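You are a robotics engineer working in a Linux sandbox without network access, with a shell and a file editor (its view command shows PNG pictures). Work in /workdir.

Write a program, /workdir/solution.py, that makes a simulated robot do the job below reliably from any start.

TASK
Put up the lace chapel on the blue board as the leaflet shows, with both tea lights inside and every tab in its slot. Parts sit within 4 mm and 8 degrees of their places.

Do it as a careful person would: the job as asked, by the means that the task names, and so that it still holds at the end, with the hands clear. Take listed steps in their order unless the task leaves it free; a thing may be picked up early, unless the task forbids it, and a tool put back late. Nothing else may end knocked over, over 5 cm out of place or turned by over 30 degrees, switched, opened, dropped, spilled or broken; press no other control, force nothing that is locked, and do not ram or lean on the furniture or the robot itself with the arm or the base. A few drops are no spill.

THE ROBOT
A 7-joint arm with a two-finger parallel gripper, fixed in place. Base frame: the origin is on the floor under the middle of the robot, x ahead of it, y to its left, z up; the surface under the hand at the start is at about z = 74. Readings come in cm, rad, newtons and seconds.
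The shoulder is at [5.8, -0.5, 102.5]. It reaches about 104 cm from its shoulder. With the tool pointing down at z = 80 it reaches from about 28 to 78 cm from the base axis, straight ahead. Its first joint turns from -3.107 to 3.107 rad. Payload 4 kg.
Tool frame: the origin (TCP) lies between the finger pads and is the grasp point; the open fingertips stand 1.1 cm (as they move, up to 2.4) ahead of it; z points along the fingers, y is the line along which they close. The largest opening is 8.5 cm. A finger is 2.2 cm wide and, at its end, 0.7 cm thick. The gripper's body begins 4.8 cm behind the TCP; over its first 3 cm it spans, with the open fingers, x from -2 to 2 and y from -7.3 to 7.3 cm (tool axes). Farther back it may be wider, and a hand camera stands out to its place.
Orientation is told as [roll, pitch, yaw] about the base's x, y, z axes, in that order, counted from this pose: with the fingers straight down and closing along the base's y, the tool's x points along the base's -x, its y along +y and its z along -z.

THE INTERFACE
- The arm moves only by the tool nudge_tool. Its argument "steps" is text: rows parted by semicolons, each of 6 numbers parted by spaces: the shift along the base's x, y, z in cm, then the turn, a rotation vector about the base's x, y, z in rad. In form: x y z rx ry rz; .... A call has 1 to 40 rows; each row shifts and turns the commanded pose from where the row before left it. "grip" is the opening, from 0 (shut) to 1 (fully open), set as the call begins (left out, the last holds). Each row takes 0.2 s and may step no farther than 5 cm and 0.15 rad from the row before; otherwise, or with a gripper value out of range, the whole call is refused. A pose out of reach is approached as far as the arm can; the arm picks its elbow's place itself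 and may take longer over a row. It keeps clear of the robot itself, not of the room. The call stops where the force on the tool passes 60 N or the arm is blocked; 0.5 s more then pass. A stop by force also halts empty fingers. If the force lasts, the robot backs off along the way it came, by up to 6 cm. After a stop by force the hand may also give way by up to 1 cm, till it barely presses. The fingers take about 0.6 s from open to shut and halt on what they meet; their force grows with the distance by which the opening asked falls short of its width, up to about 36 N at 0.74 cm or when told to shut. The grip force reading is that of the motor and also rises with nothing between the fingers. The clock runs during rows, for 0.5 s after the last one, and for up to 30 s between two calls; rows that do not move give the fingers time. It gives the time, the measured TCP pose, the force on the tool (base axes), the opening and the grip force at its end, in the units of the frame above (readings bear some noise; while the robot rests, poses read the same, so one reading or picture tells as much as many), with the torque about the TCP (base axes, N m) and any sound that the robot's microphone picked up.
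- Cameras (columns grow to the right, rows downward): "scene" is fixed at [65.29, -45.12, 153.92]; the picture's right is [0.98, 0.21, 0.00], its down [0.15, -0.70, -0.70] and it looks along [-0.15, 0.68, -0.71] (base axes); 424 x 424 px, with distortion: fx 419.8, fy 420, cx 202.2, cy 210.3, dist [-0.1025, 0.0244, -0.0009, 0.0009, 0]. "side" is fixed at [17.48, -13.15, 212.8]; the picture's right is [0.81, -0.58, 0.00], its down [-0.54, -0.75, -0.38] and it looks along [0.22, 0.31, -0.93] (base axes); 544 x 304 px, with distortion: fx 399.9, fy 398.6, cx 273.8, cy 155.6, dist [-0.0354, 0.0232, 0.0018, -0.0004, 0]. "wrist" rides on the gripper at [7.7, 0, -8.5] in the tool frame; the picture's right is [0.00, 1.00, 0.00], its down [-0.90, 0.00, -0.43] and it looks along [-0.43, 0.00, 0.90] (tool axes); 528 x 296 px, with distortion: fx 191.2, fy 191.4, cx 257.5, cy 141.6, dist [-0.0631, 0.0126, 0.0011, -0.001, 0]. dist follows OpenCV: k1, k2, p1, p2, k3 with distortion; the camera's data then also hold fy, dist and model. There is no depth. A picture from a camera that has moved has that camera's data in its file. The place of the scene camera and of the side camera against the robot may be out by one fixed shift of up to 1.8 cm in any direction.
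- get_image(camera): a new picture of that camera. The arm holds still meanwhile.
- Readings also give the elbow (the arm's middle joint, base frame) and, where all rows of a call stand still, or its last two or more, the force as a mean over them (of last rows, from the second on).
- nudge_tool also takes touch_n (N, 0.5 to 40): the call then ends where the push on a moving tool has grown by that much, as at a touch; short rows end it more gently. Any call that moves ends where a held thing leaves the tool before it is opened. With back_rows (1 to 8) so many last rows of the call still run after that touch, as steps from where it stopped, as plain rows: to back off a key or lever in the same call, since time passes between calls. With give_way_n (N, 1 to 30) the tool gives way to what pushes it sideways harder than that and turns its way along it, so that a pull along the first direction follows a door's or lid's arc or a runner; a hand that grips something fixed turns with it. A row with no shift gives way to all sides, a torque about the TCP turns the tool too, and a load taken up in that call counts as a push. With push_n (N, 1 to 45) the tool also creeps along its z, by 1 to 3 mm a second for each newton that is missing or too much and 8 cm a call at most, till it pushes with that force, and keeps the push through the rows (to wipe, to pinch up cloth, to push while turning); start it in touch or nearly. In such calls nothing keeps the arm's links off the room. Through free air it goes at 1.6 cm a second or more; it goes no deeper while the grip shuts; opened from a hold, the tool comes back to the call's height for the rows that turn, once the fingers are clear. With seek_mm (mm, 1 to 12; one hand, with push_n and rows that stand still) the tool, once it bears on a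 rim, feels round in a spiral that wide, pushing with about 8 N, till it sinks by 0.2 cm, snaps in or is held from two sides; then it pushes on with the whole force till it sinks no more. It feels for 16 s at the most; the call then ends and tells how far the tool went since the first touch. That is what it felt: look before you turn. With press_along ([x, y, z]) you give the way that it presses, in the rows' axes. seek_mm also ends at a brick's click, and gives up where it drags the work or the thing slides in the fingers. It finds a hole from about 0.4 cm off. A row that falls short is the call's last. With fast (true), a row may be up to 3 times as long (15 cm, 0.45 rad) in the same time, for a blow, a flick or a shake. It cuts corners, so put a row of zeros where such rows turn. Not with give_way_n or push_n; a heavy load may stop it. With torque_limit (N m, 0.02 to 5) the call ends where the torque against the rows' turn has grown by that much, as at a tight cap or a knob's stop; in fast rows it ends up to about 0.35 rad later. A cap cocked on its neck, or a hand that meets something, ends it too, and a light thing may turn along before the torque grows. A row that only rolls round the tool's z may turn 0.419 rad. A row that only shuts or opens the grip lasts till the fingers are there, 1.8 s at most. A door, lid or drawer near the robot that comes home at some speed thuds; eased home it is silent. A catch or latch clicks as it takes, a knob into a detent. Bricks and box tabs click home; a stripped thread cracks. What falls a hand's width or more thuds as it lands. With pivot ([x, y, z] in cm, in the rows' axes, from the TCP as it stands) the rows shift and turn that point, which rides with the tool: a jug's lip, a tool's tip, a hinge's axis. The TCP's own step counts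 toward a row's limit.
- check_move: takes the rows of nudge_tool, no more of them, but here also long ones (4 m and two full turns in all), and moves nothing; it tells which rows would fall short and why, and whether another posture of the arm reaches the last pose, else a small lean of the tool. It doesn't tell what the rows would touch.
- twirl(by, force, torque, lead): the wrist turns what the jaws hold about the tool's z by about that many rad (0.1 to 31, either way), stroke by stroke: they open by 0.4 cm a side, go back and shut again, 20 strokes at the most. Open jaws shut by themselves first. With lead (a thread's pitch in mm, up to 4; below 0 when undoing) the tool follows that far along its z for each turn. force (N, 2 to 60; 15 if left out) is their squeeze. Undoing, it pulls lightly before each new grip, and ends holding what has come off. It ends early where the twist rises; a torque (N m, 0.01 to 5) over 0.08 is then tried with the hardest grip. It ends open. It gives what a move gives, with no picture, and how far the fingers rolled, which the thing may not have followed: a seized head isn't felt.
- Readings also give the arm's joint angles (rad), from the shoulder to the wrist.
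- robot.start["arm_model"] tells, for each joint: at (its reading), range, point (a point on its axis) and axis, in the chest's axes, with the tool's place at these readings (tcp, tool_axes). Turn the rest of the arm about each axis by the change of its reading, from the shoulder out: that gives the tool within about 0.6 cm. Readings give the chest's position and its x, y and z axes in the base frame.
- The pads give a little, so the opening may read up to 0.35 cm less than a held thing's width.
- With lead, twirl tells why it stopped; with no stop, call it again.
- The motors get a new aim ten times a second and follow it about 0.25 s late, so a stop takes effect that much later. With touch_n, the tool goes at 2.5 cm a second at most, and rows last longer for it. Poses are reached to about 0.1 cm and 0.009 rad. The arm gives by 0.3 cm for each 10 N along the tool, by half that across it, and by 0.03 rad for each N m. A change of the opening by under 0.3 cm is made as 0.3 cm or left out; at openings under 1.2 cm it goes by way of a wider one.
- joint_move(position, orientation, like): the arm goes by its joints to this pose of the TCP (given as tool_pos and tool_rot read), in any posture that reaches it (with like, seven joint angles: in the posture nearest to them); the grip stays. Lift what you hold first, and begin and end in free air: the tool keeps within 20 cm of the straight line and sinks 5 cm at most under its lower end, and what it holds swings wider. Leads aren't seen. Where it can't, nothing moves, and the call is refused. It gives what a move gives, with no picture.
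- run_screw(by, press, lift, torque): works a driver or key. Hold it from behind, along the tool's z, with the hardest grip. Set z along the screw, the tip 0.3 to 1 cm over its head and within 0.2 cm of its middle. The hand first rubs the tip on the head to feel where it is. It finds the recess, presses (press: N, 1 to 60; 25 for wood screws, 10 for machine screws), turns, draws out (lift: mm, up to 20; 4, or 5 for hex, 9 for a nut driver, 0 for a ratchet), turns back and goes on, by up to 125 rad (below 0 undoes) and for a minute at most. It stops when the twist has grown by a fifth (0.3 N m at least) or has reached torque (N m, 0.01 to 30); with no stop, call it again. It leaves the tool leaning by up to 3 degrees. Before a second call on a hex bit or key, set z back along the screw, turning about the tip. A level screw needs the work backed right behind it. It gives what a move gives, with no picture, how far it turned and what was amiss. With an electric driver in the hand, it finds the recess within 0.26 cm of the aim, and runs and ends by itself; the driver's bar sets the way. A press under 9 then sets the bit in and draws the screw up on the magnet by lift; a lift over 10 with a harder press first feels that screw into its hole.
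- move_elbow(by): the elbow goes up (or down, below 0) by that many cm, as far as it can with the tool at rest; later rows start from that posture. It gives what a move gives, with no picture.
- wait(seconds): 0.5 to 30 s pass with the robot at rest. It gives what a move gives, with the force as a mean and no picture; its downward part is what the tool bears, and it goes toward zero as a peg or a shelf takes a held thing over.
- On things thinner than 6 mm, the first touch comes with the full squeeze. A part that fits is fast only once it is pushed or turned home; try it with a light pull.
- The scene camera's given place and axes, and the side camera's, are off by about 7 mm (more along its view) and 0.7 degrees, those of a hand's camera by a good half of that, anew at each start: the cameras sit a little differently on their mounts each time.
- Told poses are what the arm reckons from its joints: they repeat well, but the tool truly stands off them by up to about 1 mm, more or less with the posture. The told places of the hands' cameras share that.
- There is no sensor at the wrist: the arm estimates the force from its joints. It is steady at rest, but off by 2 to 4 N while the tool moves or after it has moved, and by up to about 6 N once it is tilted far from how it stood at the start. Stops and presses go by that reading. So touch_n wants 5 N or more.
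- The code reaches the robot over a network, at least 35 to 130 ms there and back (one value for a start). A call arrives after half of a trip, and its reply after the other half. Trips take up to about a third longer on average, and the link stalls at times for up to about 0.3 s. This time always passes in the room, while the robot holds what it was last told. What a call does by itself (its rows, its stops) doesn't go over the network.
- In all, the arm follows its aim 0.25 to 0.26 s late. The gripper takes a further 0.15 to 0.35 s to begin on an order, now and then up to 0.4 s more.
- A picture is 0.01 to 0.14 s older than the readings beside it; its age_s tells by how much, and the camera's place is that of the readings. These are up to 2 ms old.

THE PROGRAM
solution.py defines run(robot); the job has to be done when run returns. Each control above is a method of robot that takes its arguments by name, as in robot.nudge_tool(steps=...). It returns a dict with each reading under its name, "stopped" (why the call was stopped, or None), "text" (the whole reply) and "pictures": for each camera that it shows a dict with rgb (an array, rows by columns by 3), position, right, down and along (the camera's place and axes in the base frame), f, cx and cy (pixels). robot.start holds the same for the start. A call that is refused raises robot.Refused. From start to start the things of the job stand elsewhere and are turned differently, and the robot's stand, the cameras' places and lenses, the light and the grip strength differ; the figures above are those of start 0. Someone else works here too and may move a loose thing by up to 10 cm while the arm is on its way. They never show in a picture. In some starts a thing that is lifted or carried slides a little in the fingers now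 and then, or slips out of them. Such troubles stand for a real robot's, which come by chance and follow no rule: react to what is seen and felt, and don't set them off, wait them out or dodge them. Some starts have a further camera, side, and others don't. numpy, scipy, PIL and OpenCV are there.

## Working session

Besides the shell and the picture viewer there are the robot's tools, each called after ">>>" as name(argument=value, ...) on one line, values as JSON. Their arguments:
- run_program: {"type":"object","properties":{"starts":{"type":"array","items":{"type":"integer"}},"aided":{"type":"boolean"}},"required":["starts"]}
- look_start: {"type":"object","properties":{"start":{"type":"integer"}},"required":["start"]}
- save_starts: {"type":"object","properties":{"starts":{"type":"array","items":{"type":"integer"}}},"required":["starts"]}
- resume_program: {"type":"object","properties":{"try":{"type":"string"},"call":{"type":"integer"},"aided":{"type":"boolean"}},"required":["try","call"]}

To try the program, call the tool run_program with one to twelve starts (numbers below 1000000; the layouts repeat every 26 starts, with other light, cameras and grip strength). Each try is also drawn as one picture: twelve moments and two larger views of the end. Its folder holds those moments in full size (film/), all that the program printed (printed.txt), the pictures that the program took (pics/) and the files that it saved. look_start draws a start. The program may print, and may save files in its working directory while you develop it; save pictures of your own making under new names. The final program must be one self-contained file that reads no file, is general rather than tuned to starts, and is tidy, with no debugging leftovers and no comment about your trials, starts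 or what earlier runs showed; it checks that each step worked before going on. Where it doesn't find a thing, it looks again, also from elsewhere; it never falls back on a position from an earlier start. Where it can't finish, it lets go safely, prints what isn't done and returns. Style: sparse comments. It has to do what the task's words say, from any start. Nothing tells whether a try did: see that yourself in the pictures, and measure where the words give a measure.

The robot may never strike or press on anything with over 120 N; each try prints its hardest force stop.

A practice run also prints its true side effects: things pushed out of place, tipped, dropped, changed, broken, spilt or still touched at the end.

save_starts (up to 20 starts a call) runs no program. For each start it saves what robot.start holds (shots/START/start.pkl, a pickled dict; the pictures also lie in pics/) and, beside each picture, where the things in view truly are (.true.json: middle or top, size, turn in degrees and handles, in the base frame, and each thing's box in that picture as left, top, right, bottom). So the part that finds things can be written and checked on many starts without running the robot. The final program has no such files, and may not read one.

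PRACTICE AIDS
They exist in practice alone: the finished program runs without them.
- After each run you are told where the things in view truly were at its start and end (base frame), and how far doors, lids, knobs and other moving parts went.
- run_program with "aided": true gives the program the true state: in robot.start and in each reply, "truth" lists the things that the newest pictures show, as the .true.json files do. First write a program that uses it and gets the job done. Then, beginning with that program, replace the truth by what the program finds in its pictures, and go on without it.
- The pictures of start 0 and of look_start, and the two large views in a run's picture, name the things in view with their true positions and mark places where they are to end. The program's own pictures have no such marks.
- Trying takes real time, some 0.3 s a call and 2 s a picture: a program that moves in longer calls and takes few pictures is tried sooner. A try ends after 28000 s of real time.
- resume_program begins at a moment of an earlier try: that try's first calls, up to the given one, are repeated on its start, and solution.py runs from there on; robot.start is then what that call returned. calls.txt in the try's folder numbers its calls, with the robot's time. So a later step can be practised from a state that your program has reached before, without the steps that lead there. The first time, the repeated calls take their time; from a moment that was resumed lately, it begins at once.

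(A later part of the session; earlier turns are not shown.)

View /workdir/v/a.png

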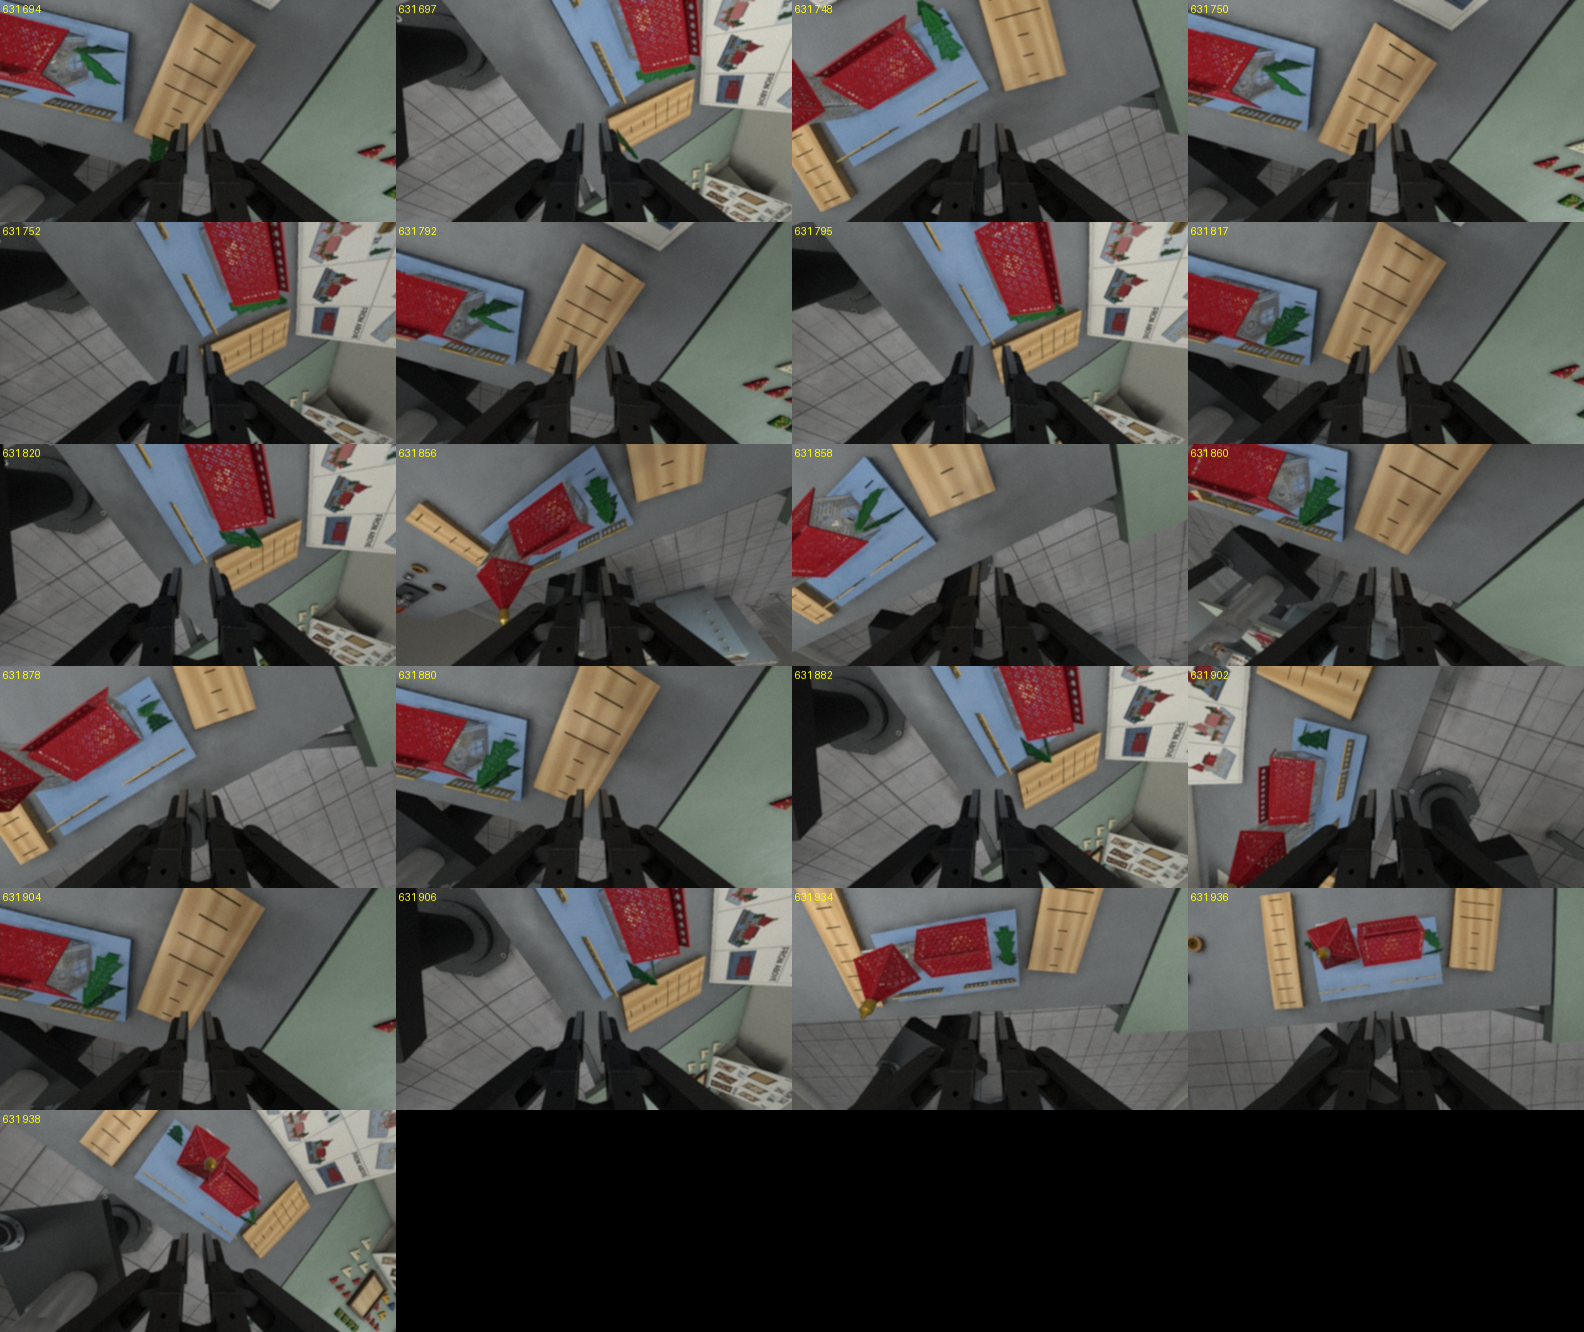

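```bash
cd /workdir && ls && wc -l src/*.py && ls runs | tail -20
```

```text
T5.pkl
al.py
ba.py
bm.py
body.py
cc.py
ck.pkl
ck.py
ck2.py
cs.py
d2.sh
dd.py
dev.py
dry.py
e1.py
e10.py
e11.py
e2.py
e3.py
e4.py
e5.py
e6.py
e7.py
e8.py
e9.py
ed.py
endq.py
endq2.py
ev.py
fin.py
fm.py
fm2.py
found.pkl
fp.py
fq.py
fq2.py
fq3.py
fq52.py
fs.py
fv.py
gw.py
ih.pkl
ih.py
ih2.py
ih3.py
k546.py
kcl.py
keep
lg.py
lib.py
m576.py
mc.py
mem.py
mk.py
mo.py
mont.py
nd.py
o1.txt
o2.txt
oor.py
p576.py
pg.py
pics
pr.py
prof.py
ps.py
pv.py
q585.py
q585b.py
q585c.py
q590.py
q590b.py
q590c.py
q590d.py
r564.py
r564b.py
rs.py
runs
rv.py
shots
sl.py
sm.py
solution.py
sq.py
sr.py
src
src_bak1
src_bak10
src_bak2
src_bak3
src_bak4
src_bak5
src_bak6
src_bak7
src_bak8
src_bak9
ss.py
st.py
start0
sur.py
sv.py
sy.py
t1.py
t10.py
t11.py
t12.py
t13.py
t14.py
t15.py
t2.py
t3.py
t4.py
t5.py
t6.py
t7.py
t8.py
t9.py
tl.py
tl2.py
tr.py
v
wb.py
wb2.py
x
xlib.py
   386 src/10_model.py
   297 src/20_vision.py
   239 src/25_fallen.py
    94 src/30_arm.py
   958 src/40_job.py
    37 src/85_debug.py
    18 src/90_wrap.py
  2029 total
058_start622
059_start617
060_start622
061_start617
061_start622
062_start617
063_start622
064_start617
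065_start628
065_start629
065_start630
065_start631
065_start632
065_start633
065_start634
065_start635
065_start636
065_start637
065_start638
065_start639
```

```bash
cd /workdir && grep -n "^def \|^class \|^    def " src/10_model.py src/20_vision.py src/25_fallen.py src/30_arm.py src/40_job.py
```

```text
src/10_model.py:56:class Trouble(Exception):
src/10_model.py:60:class Dropped(Trouble):
src/10_model.py:64:class Lost(Trouble):
src/10_model.py:68:class Short(Trouble):
src/10_model.py:72:def shift(v):
src/10_model.py:78:def turn(v):
src/10_model.py:84:def flat(x, y, yaw, z=0.0):
src/10_model.py:88:def carry(T, points):
src/10_model.py:92:def unit(v):
src/10_model.py:96:def piecemeal(function, array, size):
src/10_model.py:101:def wrap(angle):
src/10_model.py:105:def gap(A, B):
src/10_model.py:110:def away(A, B):
src/10_model.py:114:def moved(T, step):
src/10_model.py:121:def raised(T, by):
src/10_model.py:125:def dotted(corners, spacing, closed=True, trim=0.0):
src/10_model.py:138:def rectangle(x, y, z):
src/10_model.py:142:def circle(radius, z, count=16):
src/10_model.py:147:def outline(kind):
src/10_model.py:152:def on_leaflet(points):
src/10_model.py:158:def pieces(kind):
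src/10_model.py:176:def cloud(kind):
src/10_model.py:199:def middle(kind):
src/10_model.py:208:def hull(kind):
src/10_model.py:213:class Thing:
src/10_model.py:216:    def __init__(self, kind, local, base=None):
src/10_model.py:223:    def pose(self):
src/10_model.py:227:    def bodies(self):
src/10_model.py:231:    def root(self):
src/10_model.py:235:def outside(body, points):
src/10_model.py:241:def clouds(things):
src/10_model.py:254:def tip_length(opening):
src/10_model.py:258:def solid(*levels):
src/10_model.py:263:def finger_solids(opening):
src/10_model.py:275:def hand_solids(opening):
src/10_model.py:286:def hand_field(opening):
src/10_model.py:300:def clearance(poses, opening, points):
src/10_model.py:305:    def nearest(poses):
src/10_model.py:317:def headroom(poses, opening, plates):
src/10_model.py:324:    def least(poses):
src/10_model.py:335:def joints(T):
src/10_model.py:350:def tool_at(q):
src/10_model.py:355:def strain(T):
src/10_model.py:362:def awkwardness(T):
src/10_model.py:368:def column(T, top):
src/10_model.py:381:def swing(A, B, wrist):
src/20_vision.py:8:def ramp(value, low, high):
src/20_vision.py:12:def grown(mask, size=3):
src/20_vision.py:16:def balanced(rgb, fingers):
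src/20_vision.py:31:class View:
src/20_vision.py:32:    def __init__(self, picture, opening, mount):
src/20_vision.py:56:    def hide(self, bodies):
src/20_vision.py:59:    def sunk(self, points):
src/20_vision.py:65:    def project(self, points):
src/20_vision.py:76:    def draw(self, bodies):
src/20_vision.py:82:    def read(self, layer, points):
src/20_vision.py:90:def template(kind):
src/20_vision.py:119:def search(views, groups, centre, span, cell, yaws, z=TABLE):
src/20_vision.py:127:    def plane(layer, height):
src/20_vision.py:141:def detect(views, kind, centre, span, count=1, z=TABLE):
src/20_vision.py:157:class Marks:
src/20_vision.py:160:    def __init__(self, view, points, tangents, seen, visible, good, weight=1.0):
src/20_vision.py:166:    def misfit(self, T, camera=None):
src/20_vision.py:172:def profiles(view, layer, points, tangents, across, offsets, length=0.3):
src/20_vision.py:178:def edge_marks(view, T, points, tangents, across, reach, layer, gate, weight=1.0):
src/20_vision.py:195:def slot_marks(view, T, seats, reach, layer='b', gate='blue'):
src/20_vision.py:212:def slot_end_marks(view, T, seats, reach, layer, gate):
src/20_vision.py:219:def silhouette(view, T, kind):
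src/20_vision.py:230:def find_marks(view, kind, T, reach, slots=()):
src/20_vision.py:244:def spread(tangents):
src/20_vision.py:252:def refine(views, kind, T, slots=(), focus=None, reaches=(0.9, 0.5, 0.25), prior=0.01, free=LEVEL):
src/20_vision.py:258:    def pose(x):
src/20_vision.py:261:    def misfit(x):
src/20_vision.py:280:def calibrate(views, T, slots):
src/20_vision.py:285:    def mount(x):
src/25_fallen.py:5:def free_seats(things, kinds):
src/25_fallen.py:10:def open_slots(things):
src/25_fallen.py:14:def evidence(view, kind, things):
src/25_fallen.py:16:    def cover(*kinds):
src/25_fallen.py:50:def mark_evidence(views, kind, things):
src/25_fallen.py:57:def rim_marks(view, T, kind, reach):
src/25_fallen.py:73:def overlap(views, kind, T):
src/25_fallen.py:86:def absent(views, part):
src/25_fallen.py:93:class Volume:
src/25_fallen.py:96:    def __init__(self, views, earlier, kind, things, centre, span):
src/25_fallen.py:123:    def index(self, points):
src/25_fallen.py:126:    def score(self, turns, middles, stride=1):
src/25_fallen.py:130:    def guesses(self, level=None):
src/25_fallen.py:155:def apart(kind, A, B):
src/25_fallen.py:160:def oddness(kind, T, things):
src/25_fallen.py:172:def find_fallen(views, earlier, kind, things, centre, span=18, hints=()):
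src/25_fallen.py:180:    def fitted(T):
src/25_fallen.py:190:    def best(poses, count):
src/25_fallen.py:209:def grounded(kind, T, things):
src/25_fallen.py:230:def seat_error(seat, T):
src/25_fallen.py:237:def in_slot(seat, T):
src/30_arm.py:5:class Arm:
src/30_arm.py:6:    def __init__(self, robot):
src/30_arm.py:11:    def take(self, reply):
src/30_arm.py:16:    def look(self):
src/30_arm.py:19:    def unwind(self, T):
src/30_arm.py:27:    def wound(self):
src/30_arm.py:31:    def straighten(self):
src/30_arm.py:40:    def lift_elbow(self):
src/30_arm.py:45:    def follow(self, path, pace=4.5, opening=None, touch=None, free=True):
src/30_arm.py:76:    def grip(self, opening):
src/30_arm.py:79:    def steer(self, goal, point):
src/30_arm.py:84:    def press(self, goal, point, beyond=0.35):
src/40_job.py:16:def jaw(kind):
src/40_job.py:21:def closing(kind, width):
src/40_job.py:27:def symmetries(kind):
src/40_job.py:33:def grasps(kind):
src/40_job.py:59:def crowding(room):
src/40_job.py:63:class Access:
src/40_job.py:66:    def __init__(self, spot, fixed, changing):
src/40_job.py:88:    def costs(self, present):
src/40_job.py:93:def plan(parts, seats, fixed):
src/40_job.py:99:    def best(left, filled):
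src/40_job.py:120:def pinches(kind):
src/40_job.py:135:def aslant(end, lean, depth, slant):
src/40_job.py:142:def scoops(kind):
src/40_job.py:149:def scooping(grip):
src/40_job.py:154:def rescue_grips(kind):
src/40_job.py:183:def effort(poses, width, opening, things):
src/40_job.py:200:def efforts(kind, T, grips, things, taking):
src/40_job.py:210:def loosened(width, opening):
src/40_job.py:214:def overhangs(kind, things):
src/40_job.py:234:def shunning(poses, tried):
src/40_job.py:238:def plan_rescue(part, rests, things, shunned):
src/40_job.py:261:def lies_flat(part):
src/40_job.py:265:def touches(part, way, plates):
src/40_job.py:287:def plan_slide(part, things, area, shunned):
src/40_job.py:297:    def move(step, spin):
src/40_job.py:328:def offsets(grip):
src/40_job.py:336:def overview(azimuth, tilt, radius=42):
src/40_job.py:341:def viewpoints(point, obstacles, count, distance=26):
src/40_job.py:359:def low_way(poses, hold, things, area):
src/40_job.py:375:    def lowest(i, j):
src/40_job.py:393:class Job:
src/40_job.py:394:    def __init__(self, robot):
src/40_job.py:400:    def occupant(self, seat):
src/40_job.py:403:    def empty_slots(self, plate):
src/40_job.py:406:    def room_along(self, path, points):
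src/40_job.py:417:    def cross(self, goal, above):
src/40_job.py:439:    def go_over(self, goal, above=0, opening=None):
src/40_job.py:451:    def descend(self, down, height):
src/40_job.py:456:    def survey(self):
src/40_job.py:477:    def mark_area(self):
src/40_job.py:484:    def look_round(self, stations):
src/40_job.py:493:    def look_at(self, point, count, distance=26):
src/40_job.py:501:    def identify(self, views, known=()):
src/40_job.py:518:    def inspect(self, rack, views):
src/40_job.py:528:    def vacant(self, point, but=None):
src/40_job.py:536:    def calibrate(self):
src/40_job.py:558:    def screens(self, thing):
src/40_job.py:567:    def sight(self, thing, views, focus=None, support=0):
src/40_job.py:589:    def locate(self, thing):
src/40_job.py:605:    def reach(self, thing, local, above, opening=None):
src/40_job.py:620:    def pick(self, part, grip):
src/40_job.py:635:    def came_along(self, rack, spot):
src/40_job.py:643:    def seize(self, part, grip, way):
src/40_job.py:671:    def lower(self, goal, point, free, beyond):
src/40_job.py:678:    def insert(self, seat, twist):
src/40_job.py:714:    def set_down(self, place, twist):
src/40_job.py:726:    def let_go(self, pose):
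src/40_job.py:741:    def put(self, place, twist):
src/40_job.py:756:    def gauge(self, part, views):
src/40_job.py:764:    def settle(self, part):
src/40_job.py:779:    def search_for(self, part):
src/40_job.py:803:    def bare_spot(self):
src/40_job.py:810:    def rests(self, kind, things):
src/40_job.py:821:    def slide(self, part, stroke):
src/40_job.py:833:    def rescue(self, part, shunned, limit):
src/40_job.py:839:    def retrieve(self, part, shunned, limit):
src/40_job.py:862:    def give_up_load(self, dropped):
src/40_job.py:873:    def transfer(self, parts, shunned, limit):
src/40_job.py:893:    def complete(self, kinds):
src/40_job.py:917:    def review(self):
src/40_job.py:930:    def build(self):
src/40_job.py:938:    def finish(self):
src/40_job.py:951:def run(robot):
```

```bash
cd /workdir && sed -n 393,700p src/40_job.py
```

```text
class Job:
    def __init__(self, robot):
        self.arm = Arm(robot)
        self.things, self.first_views = [], []
        self.board = self.area = None
        self.held = self.hold = self.grip = None

    def occupant(self, seat):
        return next((thing for thing in self.things if thing.base is seat), None)

    def empty_slots(self, plate):
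        return [seat for seat in plate.seats if seat.kind in PANELS and not self.occupant(seat)]

    def room_along(self, path, points):
        room = min(clearance(path, 5.2, points).min(), headroom(np.array(path), 5.2, []).min())
        if self.held:
            body = cloud(self.held.kind)
            low, high = body.min(0) - 2.5 * Z, body.max(0)
            for T in path:
                local = carry(inv(T @ self.hold), points)
                room = min(room, norm(local - np.clip(local, low, high), axis=1).min(),
                           carry(T @ self.hold, body)[:, 2].min() - TABLE)
        return room

    def cross(self, goal, above):
        """Rises, and crosses to a pose over the goal; gives the way down from there."""
        points, start, routes = clouds(self.things), self.arm.aim, []
        if self.held and self.held.kind == 'tea light':
            path = low_way([start, *swing(start, goal, self.arm.angles[4:]), goal], self.hold, self.things, self.area)
            trace('low way', path and np.round([(T @ self.hold)[2, 3] - TABLE for T in path[::2]], 1))
            if path:
                down = column(goal, max(path[-1][2, 3], goal[2, 3] + min(above, 4)))[::-1]
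                self.arm.follow(path + down[:1])
                return down
        for top in np.arange(max(goal[2, 3] + above, TABLE + 18), max(goal[2, 3] + above + 1, TABLE + 50), 2):
            up, down = column(start, top), column(goal, top)[::-1]
            across = [up[-1]] + swing(up[-1], down[0], self.arm.angles[4:]) + [down[0]]
            routes.append((self.room_along(across, points), up[1:-1] + across, down))
            if routes[-1][0] > 2.5:
                break
        _, path, down = max(routes, key=itemgetter(0))
        trace('go over z %.1f room %.1f strain %.1f' % (down[0][2, 3], max(r[0] for r in routes), strain(np.array(path + down)).max()))
        self.arm.follow(path)
        self.arm.lift_elbow()
        return down

    def go_over(self, goal, above=0, opening=None):
        """Crosses to a pose over the goal, once more if the arm winds itself up on the way; gives the way down."""
        down = None
        with suppress(Short):
            down = self.cross(goal, above)
        if not down or self.arm.wound:
            self.arm.straighten()
            down = self.cross(goal, above)
        if opening is not None and abs(opening - self.arm.opening) > 0.2:
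            self.arm.grip(opening)
        return down

    def descend(self, down, height):
        """Follows a way down to a height over its end."""
        end = column(down[-1], down[-1][2, 3] + height)[-1]
        self.arm.follow([T for T in down if end[2, 3] + 0.5 < T[2, 3] < self.arm.aim[2, 3]] + [end])

    def survey(self):
        arm, views, calibrated = self.arm, [], False
        for stations in OVERVIEWS:
            views += self.look_round(stations)
            missing = self.identify(views, [self.board] * calibrated)
            if self.board and not calibrated:
                calibrated = any(self.calibrate() for _ in range(3))
                for view in views:
                    view.pose = view.told @ arm.mount
                missing = self.identify(views, [self.board] * calibrated)
            if calibrated and not missing:
                break
        else:
            raise Trouble('not found: ' + ', '.join(missing or ["the board's slots"]))
        for rack in [thing for thing in self.things if thing.seats and thing is not self.board]:
            self.inspect(rack, views)
        self.mark_area()
        self.first_views = views
        for kind in HEIGHT:
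            mark_evidence(views, kind, self.things)

    def mark_area(self):
        """Notes the stretch of table on which the things of the job stand."""
        near = [thing for thing in self.things
                if thing.kind != 'leaflet' or norm(thing.pose[:3, 3] - self.board.pose[:3, 3]) < 40]
        points = clouds(near)[:, :2]
        self.area = points[ConvexHull(points).vertices]

    def look_round(self, stations):
        views = []
        self.arm.follow(column(self.arm.aim, TABLE + 38), opening=0)
        for station in stations:
            with suppress(self.arm.robot.Refused):
                self.arm.unwind(overview(*station))
                views.append(self.arm.look())
        return views

    def look_at(self, point, count, distance=26):
        views = []
        for station in viewpoints(point, clouds(self.things), count, distance):
            with suppress(Trouble):
                self.go_over(station)
                views.append(self.arm.look())
        return views

    def identify(self, views, known=()):
        """Finds everything in the views; gives the kinds that are missing."""
        self.things = [*known] + [Thing('leaflet', T) for score, T in detect(views, 'leaflet', (45, 0), 90, 4)
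                                  if score > 0.38 and unit(T[:2, 3]) @ T[:2, 1] > 0.4]
        missing = []
        for kind, count, least in WANTED[len(known):]:
            found = detect(views, kind, (40, 0), 85, count + 4)
            trace(kind, [(round(score, 2), xyt(T).tolist()) for score, T in found if self.vacant(T[:3, 3])][:count + 1])
            found = [T for score, T in found if score > least and self.vacant(T[:3, 3]) and norm(T[:2, 3]) < 105]
            missing += [kind] * (len(found) < count)
            self.things += [Thing(kind, refine(views, kind, T).pose) for T in found[:count]]
        self.board = next((thing for thing in self.things if thing.kind == 'board'), None)
        self.things += [Thing(seat.kind, np.eye(4), seat) for rack in self.things if rack is not self.board
                        for seat in rack.seats]
        trace([(t.kind, xyt(t.pose).tolist()) for t in self.things if not t.base])
        return missing

    def inspect(self, rack, views):
        """Settles a rack's place, and which end is which, from close by."""
        near = self.look_at(rack.pose[:3, 3] + 4 * Z, 4, 32)
        for view in near:
            view.hide([carry(thing.pose, hull(thing.kind)) for thing in self.things if thing.kind in ('roof', 'spire')])
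        T = detect(near or views, rack.kind, rack.pose[:2, 3], 12)[0][1]
        fit = refine(near or views, rack.kind, T)
        trace('inspect', rack.kind, xyt(inv(rack.pose) @ T), xyt(fit.pose), np.round(fit[1:], 2))
        rack.local = fit.pose

    def vacant(self, point, but=None):
        for thing in self.things:
            if thing is not but and not thing.base:
                local, body = carry(inv(thing.pose), point)[:2], cloud(thing.kind)[:, :2]
                if (local > body.min(0) - 1).all() and (local < body.max(0) + 1).all():
                    return False
        return True

    def calibrate(self):
        """Measures the camera's mount against the board; tells whether that worked."""
        views, board, points = [], self.board, clouds(self.things)
        stations = [(0, 24, 0), (0, 11, -2.1), (0, 11, -1), (-7, 16, -0.5), (0, 11, 0), (7, 16, 0.5), (0, 11, 1),
                    (0, 11, 2.1)]
        for x, height, spin in stations:
            spot = carry(board.pose, [x, 0, height])
            T = shift(spot) @ turn((np.arctan2(spot[1], spot[0] - SHOULDER[0]) + PI + spin) * Z) @ DOWN
            T = next((U for U in column(T, TABLE + 36) if clearance(U, 1.3, points)[0] > 2.5), None)
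            if T is not None:
                path = swing(self.arm.aim, T, self.arm.angles[4:]) + [T]
                self.arm.follow(path if clearance(path, 1.3, points).min() > 2.5 else self.go_over(T))
                self.arm.lift_elbow()
                views.append(self.arm.look())
        T = detect(views, 'board', board.pose[:2, 3], 12)[0][1]
        fits = [calibrate(views, U, self.empty_slots(board)) for U in T @ symmetries('board')]
        share, mount, board.local = max(fits, key=itemgetter(0))
        trace('mount', gap(np.eye(4), mount).round(4), xyt(board.pose), 'shares', [round(float(f[0]), 2) for f in fits], len(views))
        if share > 0.55:
            self.arm.mount = mount
        return share > 0.55

    def screens(self, thing):
        """The bodies that may hide a thing's edges."""
        screens = [carry(other.pose, hull(other.kind)) for other in self.things if other is not thing
                   and other.kind in (HEIGHT if thing.kind in PLATES else ('roof', 'spire'))]
        if self.held:
            body = hull(self.held.kind)
            screens.append(carry(self.arm.pose @ self.hold, np.r_[body, body - 1.5 * Z]))
        return screens

    def sight(self, thing, views, focus=None, support=0):
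        """Updates a thing's pose from the views, also if it has been moved; tells whether it was seen."""
        if not views:
            return False
        kind, slots, old = thing.kind, self.empty_slots(thing), thing.pose
        for view in views:
            view.hide(self.screens(thing))
        fit = refine(views, kind, old, slots, focus, (0.35, 0.25), 0.3)
        trace('sight', kind, 'n %d support %.1f share %.2f' % fit[1:], xyt(fit.pose), 'moved', xyt(inv(old) @ fit.pose))
        if fit.share < 0.65 or fit.count < 10:
            guesses = [old] + [min(T @ symmetries(kind), key=lambda U: norm(gap(old, U)[3:]))
                               for score, T in detect(views, kind, old[:2, 3], 12, 3, old[2, 3])
                               if score > 0.2 and (kind in PLATES or thing.base or self.vacant(T[:3, 3], thing))]
            others = [refine(views, kind, T, slots, focus) for T in guesses]
            trace('   others', [(xyt(f.pose).tolist(), np.round(f[1:], 2).tolist()) for f in others])
            fit = max([fit] + [other for other in others if other.support > 2.5 and other.count > fit.count + 3],
                      key=lambda option: option.count * option.share)
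        if fit.share < 0.5 / len(views) ** 0.2 or fit.count < 10 or fit.support < support - 0.01:
            return False
        thing.local = inv(thing.base.pose) @ fit.pose if thing.base else fit.pose
        return True

    def locate(self, thing):
        """Finds a thing from where the hand is, or else from elsewhere."""
        if self.sight(thing, [self.arm.look()]):
            return
        here, points, views = self.arm.aim, clouds(self.things), []
        stations = [here @ shift(side * 9 * Y) for side in (1, -1)] + viewpoints(thing.pose[:3, 3], points, 5, 38)
        for station in stations:
            if strain(station) < 0 and self.room_along([station], points) > 2.5:
                trace('ELSEWHERE')
                self.go_over(station)
                views = views[-3:] * (not self.held) + [self.arm.look()]
                if self.sight(thing, views, support=2.5):
                    return
        thing.astray = thing.kind not in PLATES
        raise Trouble(f'the {thing.kind} is not to be seen')

    def reach(self, thing, local, above, opening=None):
        """Brings the hand over a pose that rides on a thing, which may be moved meanwhile; gives the way down."""
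        for _ in range(4):
            goal = thing.pose @ local
            hover = self.go_over(goal, above, opening)[0]
            self.locate(thing)
            if away(goal, thing.pose @ local) < 1.5:
                if away(hover, self.arm.aim) > 1:
                    hover = self.go_over(thing.pose @ local, above)[0]
                return column(thing.pose @ local, hover[2, 3])[::-1]
            trace('MOVED', thing.kind, gap(goal, thing.pose @ local).round(2))
            if not self.held:
                break
        raise Trouble(f'the {thing.kind} was moved')

    def pick(self, part, grip):
        arm, root = self.arm, part.root if part.kind in PANELS else part
        down = self.reach(root, inv(root.pose) @ part.pose @ grip.pose, 9, grip.opening)
        hover = HEIGHT[part.kind] - grip.pose[2, 3] + 3.8
        self.descend(down, hover)
        seen = self.sight(root, [arm.look()], (inv(root.pose) @ part.pose)[:3, 3])
        goal = part.pose @ grip.pose
        if away(goal, down[-1]) > 1 or root is part and not seen:
            raise Trouble(f'the {root.kind} was moved')
        self.seize(part, grip, column(goal, goal[2, 3] + hover)[::-1])
        if root is not part and self.came_along(root, part.base.local[:3, 3]):
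            if self.lower(goal, self.hold[:3, 3], TAB + 0.45, 0.2) < 0.8:
                self.let_go(part.pose)
                raise Trouble(f'the {part.kind} sticks in its rack')

    def came_along(self, rack, spot):
        """Whether a rack has left the table with the panel that was drawn from it at this spot."""
        view = self.arm.look()
        view.hide(self.screens(rack))
        fit = refine([view], rack.kind, rack.pose, self.empty_slots(rack), spot, prior=0.1)
        trace('ALONG', rack.kind, np.round(fit[1:], 2), xyt(inv(rack.pose) @ fit.pose), self.arm.force)
        return fit.share < 0.2

    def seize(self, part, grip, way):
        """Shuts the fingers on a part at the end of the way, and lifts it."""
        arm = self.arm
        arm.follow(way[:1])
        part.astray = True
        blocked = arm.follow(way[1:], touch=8) and away(way[-1], arm.pose) > 0.3
        scooped, openings = scooping(grip), closing(part.kind, grip.width)
        for opening in [] if blocked else openings:
            arm.grip(opening)
        if not blocked and scooped:
            trace('jam', arm.opening, arm.force)
            way = [shift(gap(way[-1] @ inv(grip.pose), part.pose)[:3] + 1.5 * Z) @ way[-1]]
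            arm.follow(way, pace=0.6, free=False)
        trace('gripped', arm.opening, gap(way[-1], arm.pose).round(3), arm.force, 'q', arm.angles)
        least = max(openings[-1] + 0.1, 0.7 * grip.width - 0.1)
        if not least < arm.opening < 1.08 * grip.width + 0.15:
            arm.grip(grip.opening)
            arm.follow(way[:1], pace=1.5)
            raise Trouble(f'the fingers did not get the {part.kind}')
        if part.kind in ('roof', 'spire') and not grip.run:
            self.sight(part, [arm.look()])
        slack = gap(np.eye(4), inv(arm.pose) @ part.pose @ grip.pose @ grip.onset) * (not scooped)
        self.hold = moved(np.eye(4), slack * (1 if part.kind == 'spire' else [1, 0, 1, 0, 1, 0])) @ inv(grip.pose)
        self.held, self.grip, arm.least_opening = part, grip, least
        self.things.remove(part)
        arm.follow([raised(arm.aim, LIFT)], pace=0.6, free=False)
        hook(self)

    def lower(self, goal, point, free, beyond):
        """Lowers the held part till it bears, with care from `free` over the goal on; gives the height that is left."""
        arm = self.arm
        if arm.follow([raised(goal, free)], pace=0.3, touch=5):
            arm.follow([raised(arm.aim, 0.4)])
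        return arm.press(goal, point, beyond)

    def insert(self, seat, twist):
        """Puts the held panel's tab into a slot, feeling round for it if need be; tells whether it surely went home."""
        arm, plate = self.arm, seat.base

        def tool(along=0.0, across=0.0, height=0.0):
            return seat.pose @ shift([along, across, height]) @ twist @ inv(self.hold)

        foot, spots, felt = (self.hold @ inv(twist))[:3, 3], offsets(self.grip), []
        aside, slid = 0.35 + abs(np.array(spots)[:, 1]).max(), 0
        self.descend(self.reach(plate, inv(plate.pose) @ tool(0, 0, TAB), 5), 4)
        self.sight(plate, [arm.look()], seat.local[:3, 3])
        arm.follow([tool(0, 0, TAB + 4)])
        left = self.lower(tool(), foot, TAB + 0.45, 0.35)
        trace('TRY', seat.kind, 0, 0, 'left %.2f' % left)
        while left > 0.7:
            if not spots:
                raise Trouble(f'the {seat.kind} does not go into its slot')
            if len(felt) % 6 == 0:
                # The deck beside the slot tells how far the panel has slid in the fingers.
                arm.follow([raised(arm.aim, TAB + 0.7)], pace=0.5, free=False)
                self.sight(plate, [arm.look()], seat.local[:3, 3])
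                arm.follow([tool(0, aside, left + TAB + 0.4)])
                excess = arm.press(tool(0, aside, TAB), foot, 1.0)
```

```bash
cd /workdir && sed -n 700,958p src/40_job.py
```

```text
                excess = arm.press(tool(0, aside, TAB), foot, 1.0)
                trace('SLID %.2f' % excess)
                self.hold, slid = inv(tool(0, 0, excess)) @ seat.pose @ twist, slid + excess
            along, across = spots.pop(0)
            arm.follow([raised(arm.aim, tool(0, 0, TAB + 0.3)[2, 3] - arm.aim[2, 3])], pace=0.5, free=False)
            arm.follow([tool(along, across, TAB + 0.45)], free=False)
            left = arm.press(tool(along, across), foot)
            felt.append((left, across))
            trace('TRY', seat.kind, round(along, 2), round(across, 2), 'left %.2f' % left)
            if len(felt) == 5 and slid > 0.2:
                # A panel that slides may also turn, which takes its tab along the slot.
                spots = [(side * far, min(felt)[1]) for far in np.arange(0.2, 0.9, 0.12) for side in (1, -1)] + spots
        return left < 0.25 or not felt

    def set_down(self, place, twist):
        arm, plate = self.arm, place.base
        if plate:
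            self.descend(self.reach(plate, place.local @ twist @ inv(self.hold), 6), 3)
            self.sight(plate, [arm.look()], place.local[:3, 3])
        else:
            self.descend(self.go_over(place.pose @ twist @ inv(self.hold), 6), 3)
        goal = place.pose @ twist @ inv(self.hold)
        arm.follow([raised(goal, 3)])
        self.lower(goal, self.hold[:3, 3], *((1.3, 0.2) if self.held.kind in PANELS else (0.7, 1.5)))
        trace('SET', place.kind, 'left %.2f' % (arm.pose[2, 3] - goal[2, 3]))

    def let_go(self, pose):
        """Opens the fingers and draws them clear; the part is taken to be at this pose."""
        arm, part, grip = self.arm, self.held, self.grip
        part.base, part.local, self.held, arm.least_opening = None, pose, None, 0
        self.things.append(part)
        with suppress(Trouble):
            arm.follow([raised(arm.aim, max(0, arm.pose[2, 3] - arm.aim[2, 3]))], free=False)
        with suppress(Trouble):
            arm.grip(loosened(grip.width, grip.opening))
            if part.kind == 'roof' and 0.2 < pose[2, 2] < 0.6:
                # The loose fingers tip a roof that stands on one eave over its balance.
                arm.follow([shift(-2.5 * pose[:3, 2]) @ arm.aim], pace=0.5, free=False)
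            clear = arm.aim @ shift(-grip.run * Z)
            arm.follow(column(clear, clear[2, 3] + 6 - grip.run), pace=1.5)

    def put(self, place, twist):
        """Takes the held part to a place; it counts as seated there once that has been felt or seen."""
        part = self.held
        sure = (self.insert if place.kind in PANELS else self.set_down)(place, twist)
        self.let_go(place.pose @ twist)
        if self.grip.run:
            return
        if part.kind not in PANELS:
            views = [self.arm.look()]
            if part.kind != 'tea light':
                views += self.look_at(carry(part.pose, middle(part.kind)), 5)
            self.sight(self.board, views, place.local[:3, 3])
            sure = self.gauge(part, views)
        part.astray = not (sure and self.settle(part))

    def gauge(self, part, views):
        """Measures a loose part's pose, for roof and spire also the tilt; tells whether the part was seen."""
        part.base, part.local = None, part.pose
        seen = self.sight(part, views)
        if seen and part.kind != 'tea light':
            part.local = refine(views, part.kind, part.pose, prior=0.1, free=ANY).pose
        return seen

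    def settle(self, part):
        """Notes the seat that a part is in, if any; tells whether it stands as the usual grasps expect it."""
        kind, T = part.kind, part.pose
        tolerance = (0.22, 0.05) if kind in PANELS else (0.3, 0.065 if kind == 'spire' else 0.09)
        for seat in free_seats(self.things, [kind]):
            twist, error = seat_error(seat, T)
            if norm(error[:3]) < 2: trace('CHECK', kind, error[:3].round(2), np.degrees(error[3:]).round(1))
            if (norm(error.reshape(2, 3), axis=1) < tolerance).all():
                part.base, part.local = seat, twist if kind in PANELS else inv(seat.pose) @ T
                return True
        if kind in PANELS or T[2, 2] < 0.95 or abs(T[2, 3] - TABLE) > 0.3:
            return False
        part.local = flat(*T[:2, 3], np.arctan2(T[1, 0], T[0, 0]), TABLE)
        return True

    def search_for(self, part):
        """Finds a part anew, however it may lie; a faint sighting counts once other views bear it out."""
        kind, views, sightings = part.kind, [], []
        part.base, part.local = None, part.pose
        others = [thing for thing in self.things if thing is not part]
        start = centre = carry(part.pose, middle(kind))
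        for distance, stations in zip((26, 31, 23, 28, 34), OVERVIEWS * 3):
            views = views[-8:] + self.look_at(centre, 8, distance) or self.look_round(stations)
            for thing in others:
                if not thing.base and thing.kind in (*PLATES, 'roof', 'spire') and away(thing.pose, shift(centre)) < 25:
                    self.sight(thing, views, support=5)
            keep(self, part, views, centre, [part.pose] + sightings)
            score, T = find_fallen(views, self.first_views, kind, others, centre, 18, [part.pose] + sightings)
            trace('FOUND %.2f' % score, repr((kind, T.round(3).tolist())))
            if score > 1.1 or score > 0.7 and any(apart(kind, T, other) < 1 for other in sightings):
                part.local = grounded(kind, T, others)
                if norm((carry(T, middle(kind)) - centre)[:2]) < 8:
                    return
            elif score <= 0.7:
                T, views = find_fallen(self.look_round(stations), self.first_views, kind, others, start, 50)[1], []
            sightings += [T] * bool(views)
            centre = carry(T, middle(kind))
        raise Lost(f'the {kind} is not to be found')

    def bare_spot(self):
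        """The roomiest place on the table that is in easy reach."""
        grid = np.array([(x, y, TABLE) for x in range(0, 90, 2) for y in range(-80, 80, 2)])
        room = np.minimum(KDTree(clouds(self.things)[:, :2]).query(grid[:, :2])[0], -outside(self.area, grid[:, :2]))
        ease = room.clip(None, 9) - 0.15 * abs(norm((grid - SHOULDER)[:, :2], axis=1) - 50)
        return shift(grid[ease.argmax()])

    def rests(self, kind, things):
        """Where a part can be left, each place with the cost of ending there."""
        rests = [(seat, 0 if seat.base is self.board else 4) for seat in free_seats(self.things, [kind])]
        if kind in PANELS:
            return rests + [(place, np.inf) for place in overhangs(kind, things)]
        spot = self.bare_spot()
        for tilt, value in TABLE_RESTS[kind]:
            T = raised(turn(tilt * X), -carry(turn(tilt * X), cloud(kind))[:, 2].min())
            rests += [(Thing('table', spot @ turn(yaw * Z) @ T), value) for yaw in np.arange(8) * PI / 4]
        return rests

    def slide(self, part, stroke):
        arm = self.arm
        self.descend(self.go_over(stroke[0], 5, 0), 3)
        if lies_flat(part):
            height = self.lower(stroke[0], tip_length(0) * Z, 0.8, 0.5)
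            if height < 1:
                arm.follow([raised(T, height - 0.15) for T in stroke], pace=0.5, touch=12, free=False)
        elif not arm.follow(stroke[:1], touch=6) or away(stroke[0], arm.pose) < 0.3:
            arm.follow(stroke[1:], touch=6)
        trace('slid', gap(stroke[-1], arm.pose).round(2), arm.force)
        arm.follow(column(arm.aim, arm.aim[2, 3] + 5), pace=1.5)

    def rescue(self, part, shunned, limit):
        """Finds a stray part and, unless it stands properly, retrieves it."""
        self.search_for(part)
        part.astray = not self.settle(part)
        return not part.astray or self.retrieve(part, shunned, limit)

    def retrieve(self, part, shunned, limit):
        """Takes a part one move nearer to a seat, in any grip, unless that costs more than the limit."""
        save(self)
        others = [thing for thing in self.things if thing is not part]
        grip, place, twist = plan_rescue(part, self.rests(part.kind, others), others, shunned)
        cost, *stroke = plan_slide(part, others, self.area, shunned) if grip.cost > 50 else [np.inf]
        if min(grip.cost, cost + 25) > limit:
            return False
        if cost + 25 < grip.cost:
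            trace('PUSH', cost, lies_flat(part), gap(stroke[0], stroke[-1]).round(2), stroke[0][:3, 2].round(2))
            shunned.append(stroke[-1])
            part.astray = True
            self.slide(part, stroke)
            return True
        shunned.append(part.pose @ grip.pose)
        goal = part.pose @ grip.pose @ grip.onset
        way = [goal @ shift(-grip.run * Z), goal]
        self.descend(self.go_over(way[0], 3, grip.opening), 0)
        self.seize(part, grip, way)
        snap(self.arm, 'lifted')
        self.put(place, twist)
        return True

    def give_up_load(self, dropped):
        """Empties the hand after a mishap: a part that is still held goes back to where it was taken."""
        arm, part = self.arm, self.held
        if not dropped:
            with suppress(Trouble):
                goal = part.pose @ inv(self.hold)
                self.descend(self.go_over(goal, 6), 4)
                self.lower(goal, self.hold[:3, 3], TAB + 0.45, 0.35)
        T = arm.pose @ self.hold
        self.let_go(raised(T, min(0, TABLE + DECK - carry(T, hull(part.kind))[:, 2].min())))

    def transfer(self, parts, shunned, limit):
        """Takes one of the parts from where it stands ready to the board, unless that costs more than the limit
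        or would hem in a stray part."""
        litter = clouds([thing for thing in self.things if thing.astray])
        seats = [seat for seat in free_seats(self.things, {part.kind for part in parts})
                 if seat.base is self.board and (norm((litter - seat.pose[:3, 3])[:, :2], axis=1) > 7).all()]
        if not seats:
            return False
        part, grip, seat, twist = plan(parts, seats, [thing for thing in self.things if thing not in parts])
        trace('==', part.kind, xyt(part.pose), 'to', xyt(seat.local), 'grasp', grip.pose[:3, 3].round(1), 'lean %.0f cost %.1f' % (np.degrees(np.arccos(min(1, -grip.pose[2, 2]))), grip.cost))
        if grip.cost > limit:
            return False
        if strain(raised(part.pose @ grip.pose, LIFT)) > 0.7:
            self.search_for(part)
            part.astray = not self.settle(part)
            return self.retrieve(part, shunned, min(limit, CRAMPED))
        self.pick(part, grip)
        self.put(seat, twist)
        return True

    def complete(self, kinds):
        """Does one step of the leaflet: stray parts first, easy moves before cramped ones."""
        shunned, mishaps = [], 0
        for _ in range(50):
            strays = [thing for thing in self.things if thing.astray]
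            ready = [thing for thing in self.things
                     if thing.kind in kinds and thing.root is not self.board and not thing.astray]
            if not strays and not ready:
                return
            save(self)
            try:
                if not any(any(self.rescue(part, shunned, limit) for part in strays)
                           or ready and self.transfer(ready, shunned, limit - 25 if strays else np.inf)
                           for limit in (EASY, CRAMPED)):
                    break
            except Trouble as trouble:
                trace('TROUBLE', trouble, xyt(self.arm.pose), self.arm.pose[2, 3])
                if self.held:
                    self.give_up_load(isinstance(trouble, Dropped))
                mishaps += 3 if isinstance(trouble, Lost) else 1
                if mishaps >= 12:
                    raise
        raise Trouble(f'the hand cannot get the {(strays + ready)[0].kind} to its place')

    def review(self):
        """Looks whether the parts that a knock could shift are still in their places; tells whether all are."""
        views = self.look_at(carry(self.board.pose, 7 * Z), 7, 30)
        self.sight(self.board, views)
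        for kind in ('fence', 'fir'):
            mark_evidence(views, kind, [thing for thing in self.things if thing.kind != kind])
        for part in self.things:
            if part.kind in ('roof', 'spire'):
                part.astray = not (self.gauge(part, views) and self.settle(part))
            elif part.kind in ('fence', 'fir'):
                part.astray = absent(views, part)
        return not any(thing.astray for thing in self.things)

    def build(self):
        for kinds in STEPS:
            self.complete(kinds)
        repairs = 0
        while not self.review() and repairs < 3:
            self.complete(HEIGHT)
            repairs += 1

    def finish(self):
        """Empties the hand, takes it clear and tells what is not done."""
        with suppress(Trouble, self.arm.robot.Refused):
            if self.held:
                self.give_up_load(False)
            self.arm.follow(column(self.arm.aim, TABLE + 34))
        snap(self.arm, 'end')
        done = [thing.kind for thing in self.things if thing.root is self.board and not thing.astray]
        left = Counter(kind for kind, *_ in SEATS['board']) - Counter(done)
        missing = ', '.join(f'{count} x {kind}' for kind, count in left.items())
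        print(f'Not in place: {missing}' if missing else 'The chapel is up.')


def run(robot):
    job = Job(robot)
    try:
        job.survey()
        job.build()
    except (Trouble, robot.Refused) as trouble:
        print('Stopped:', trouble)
    job.finish()
```

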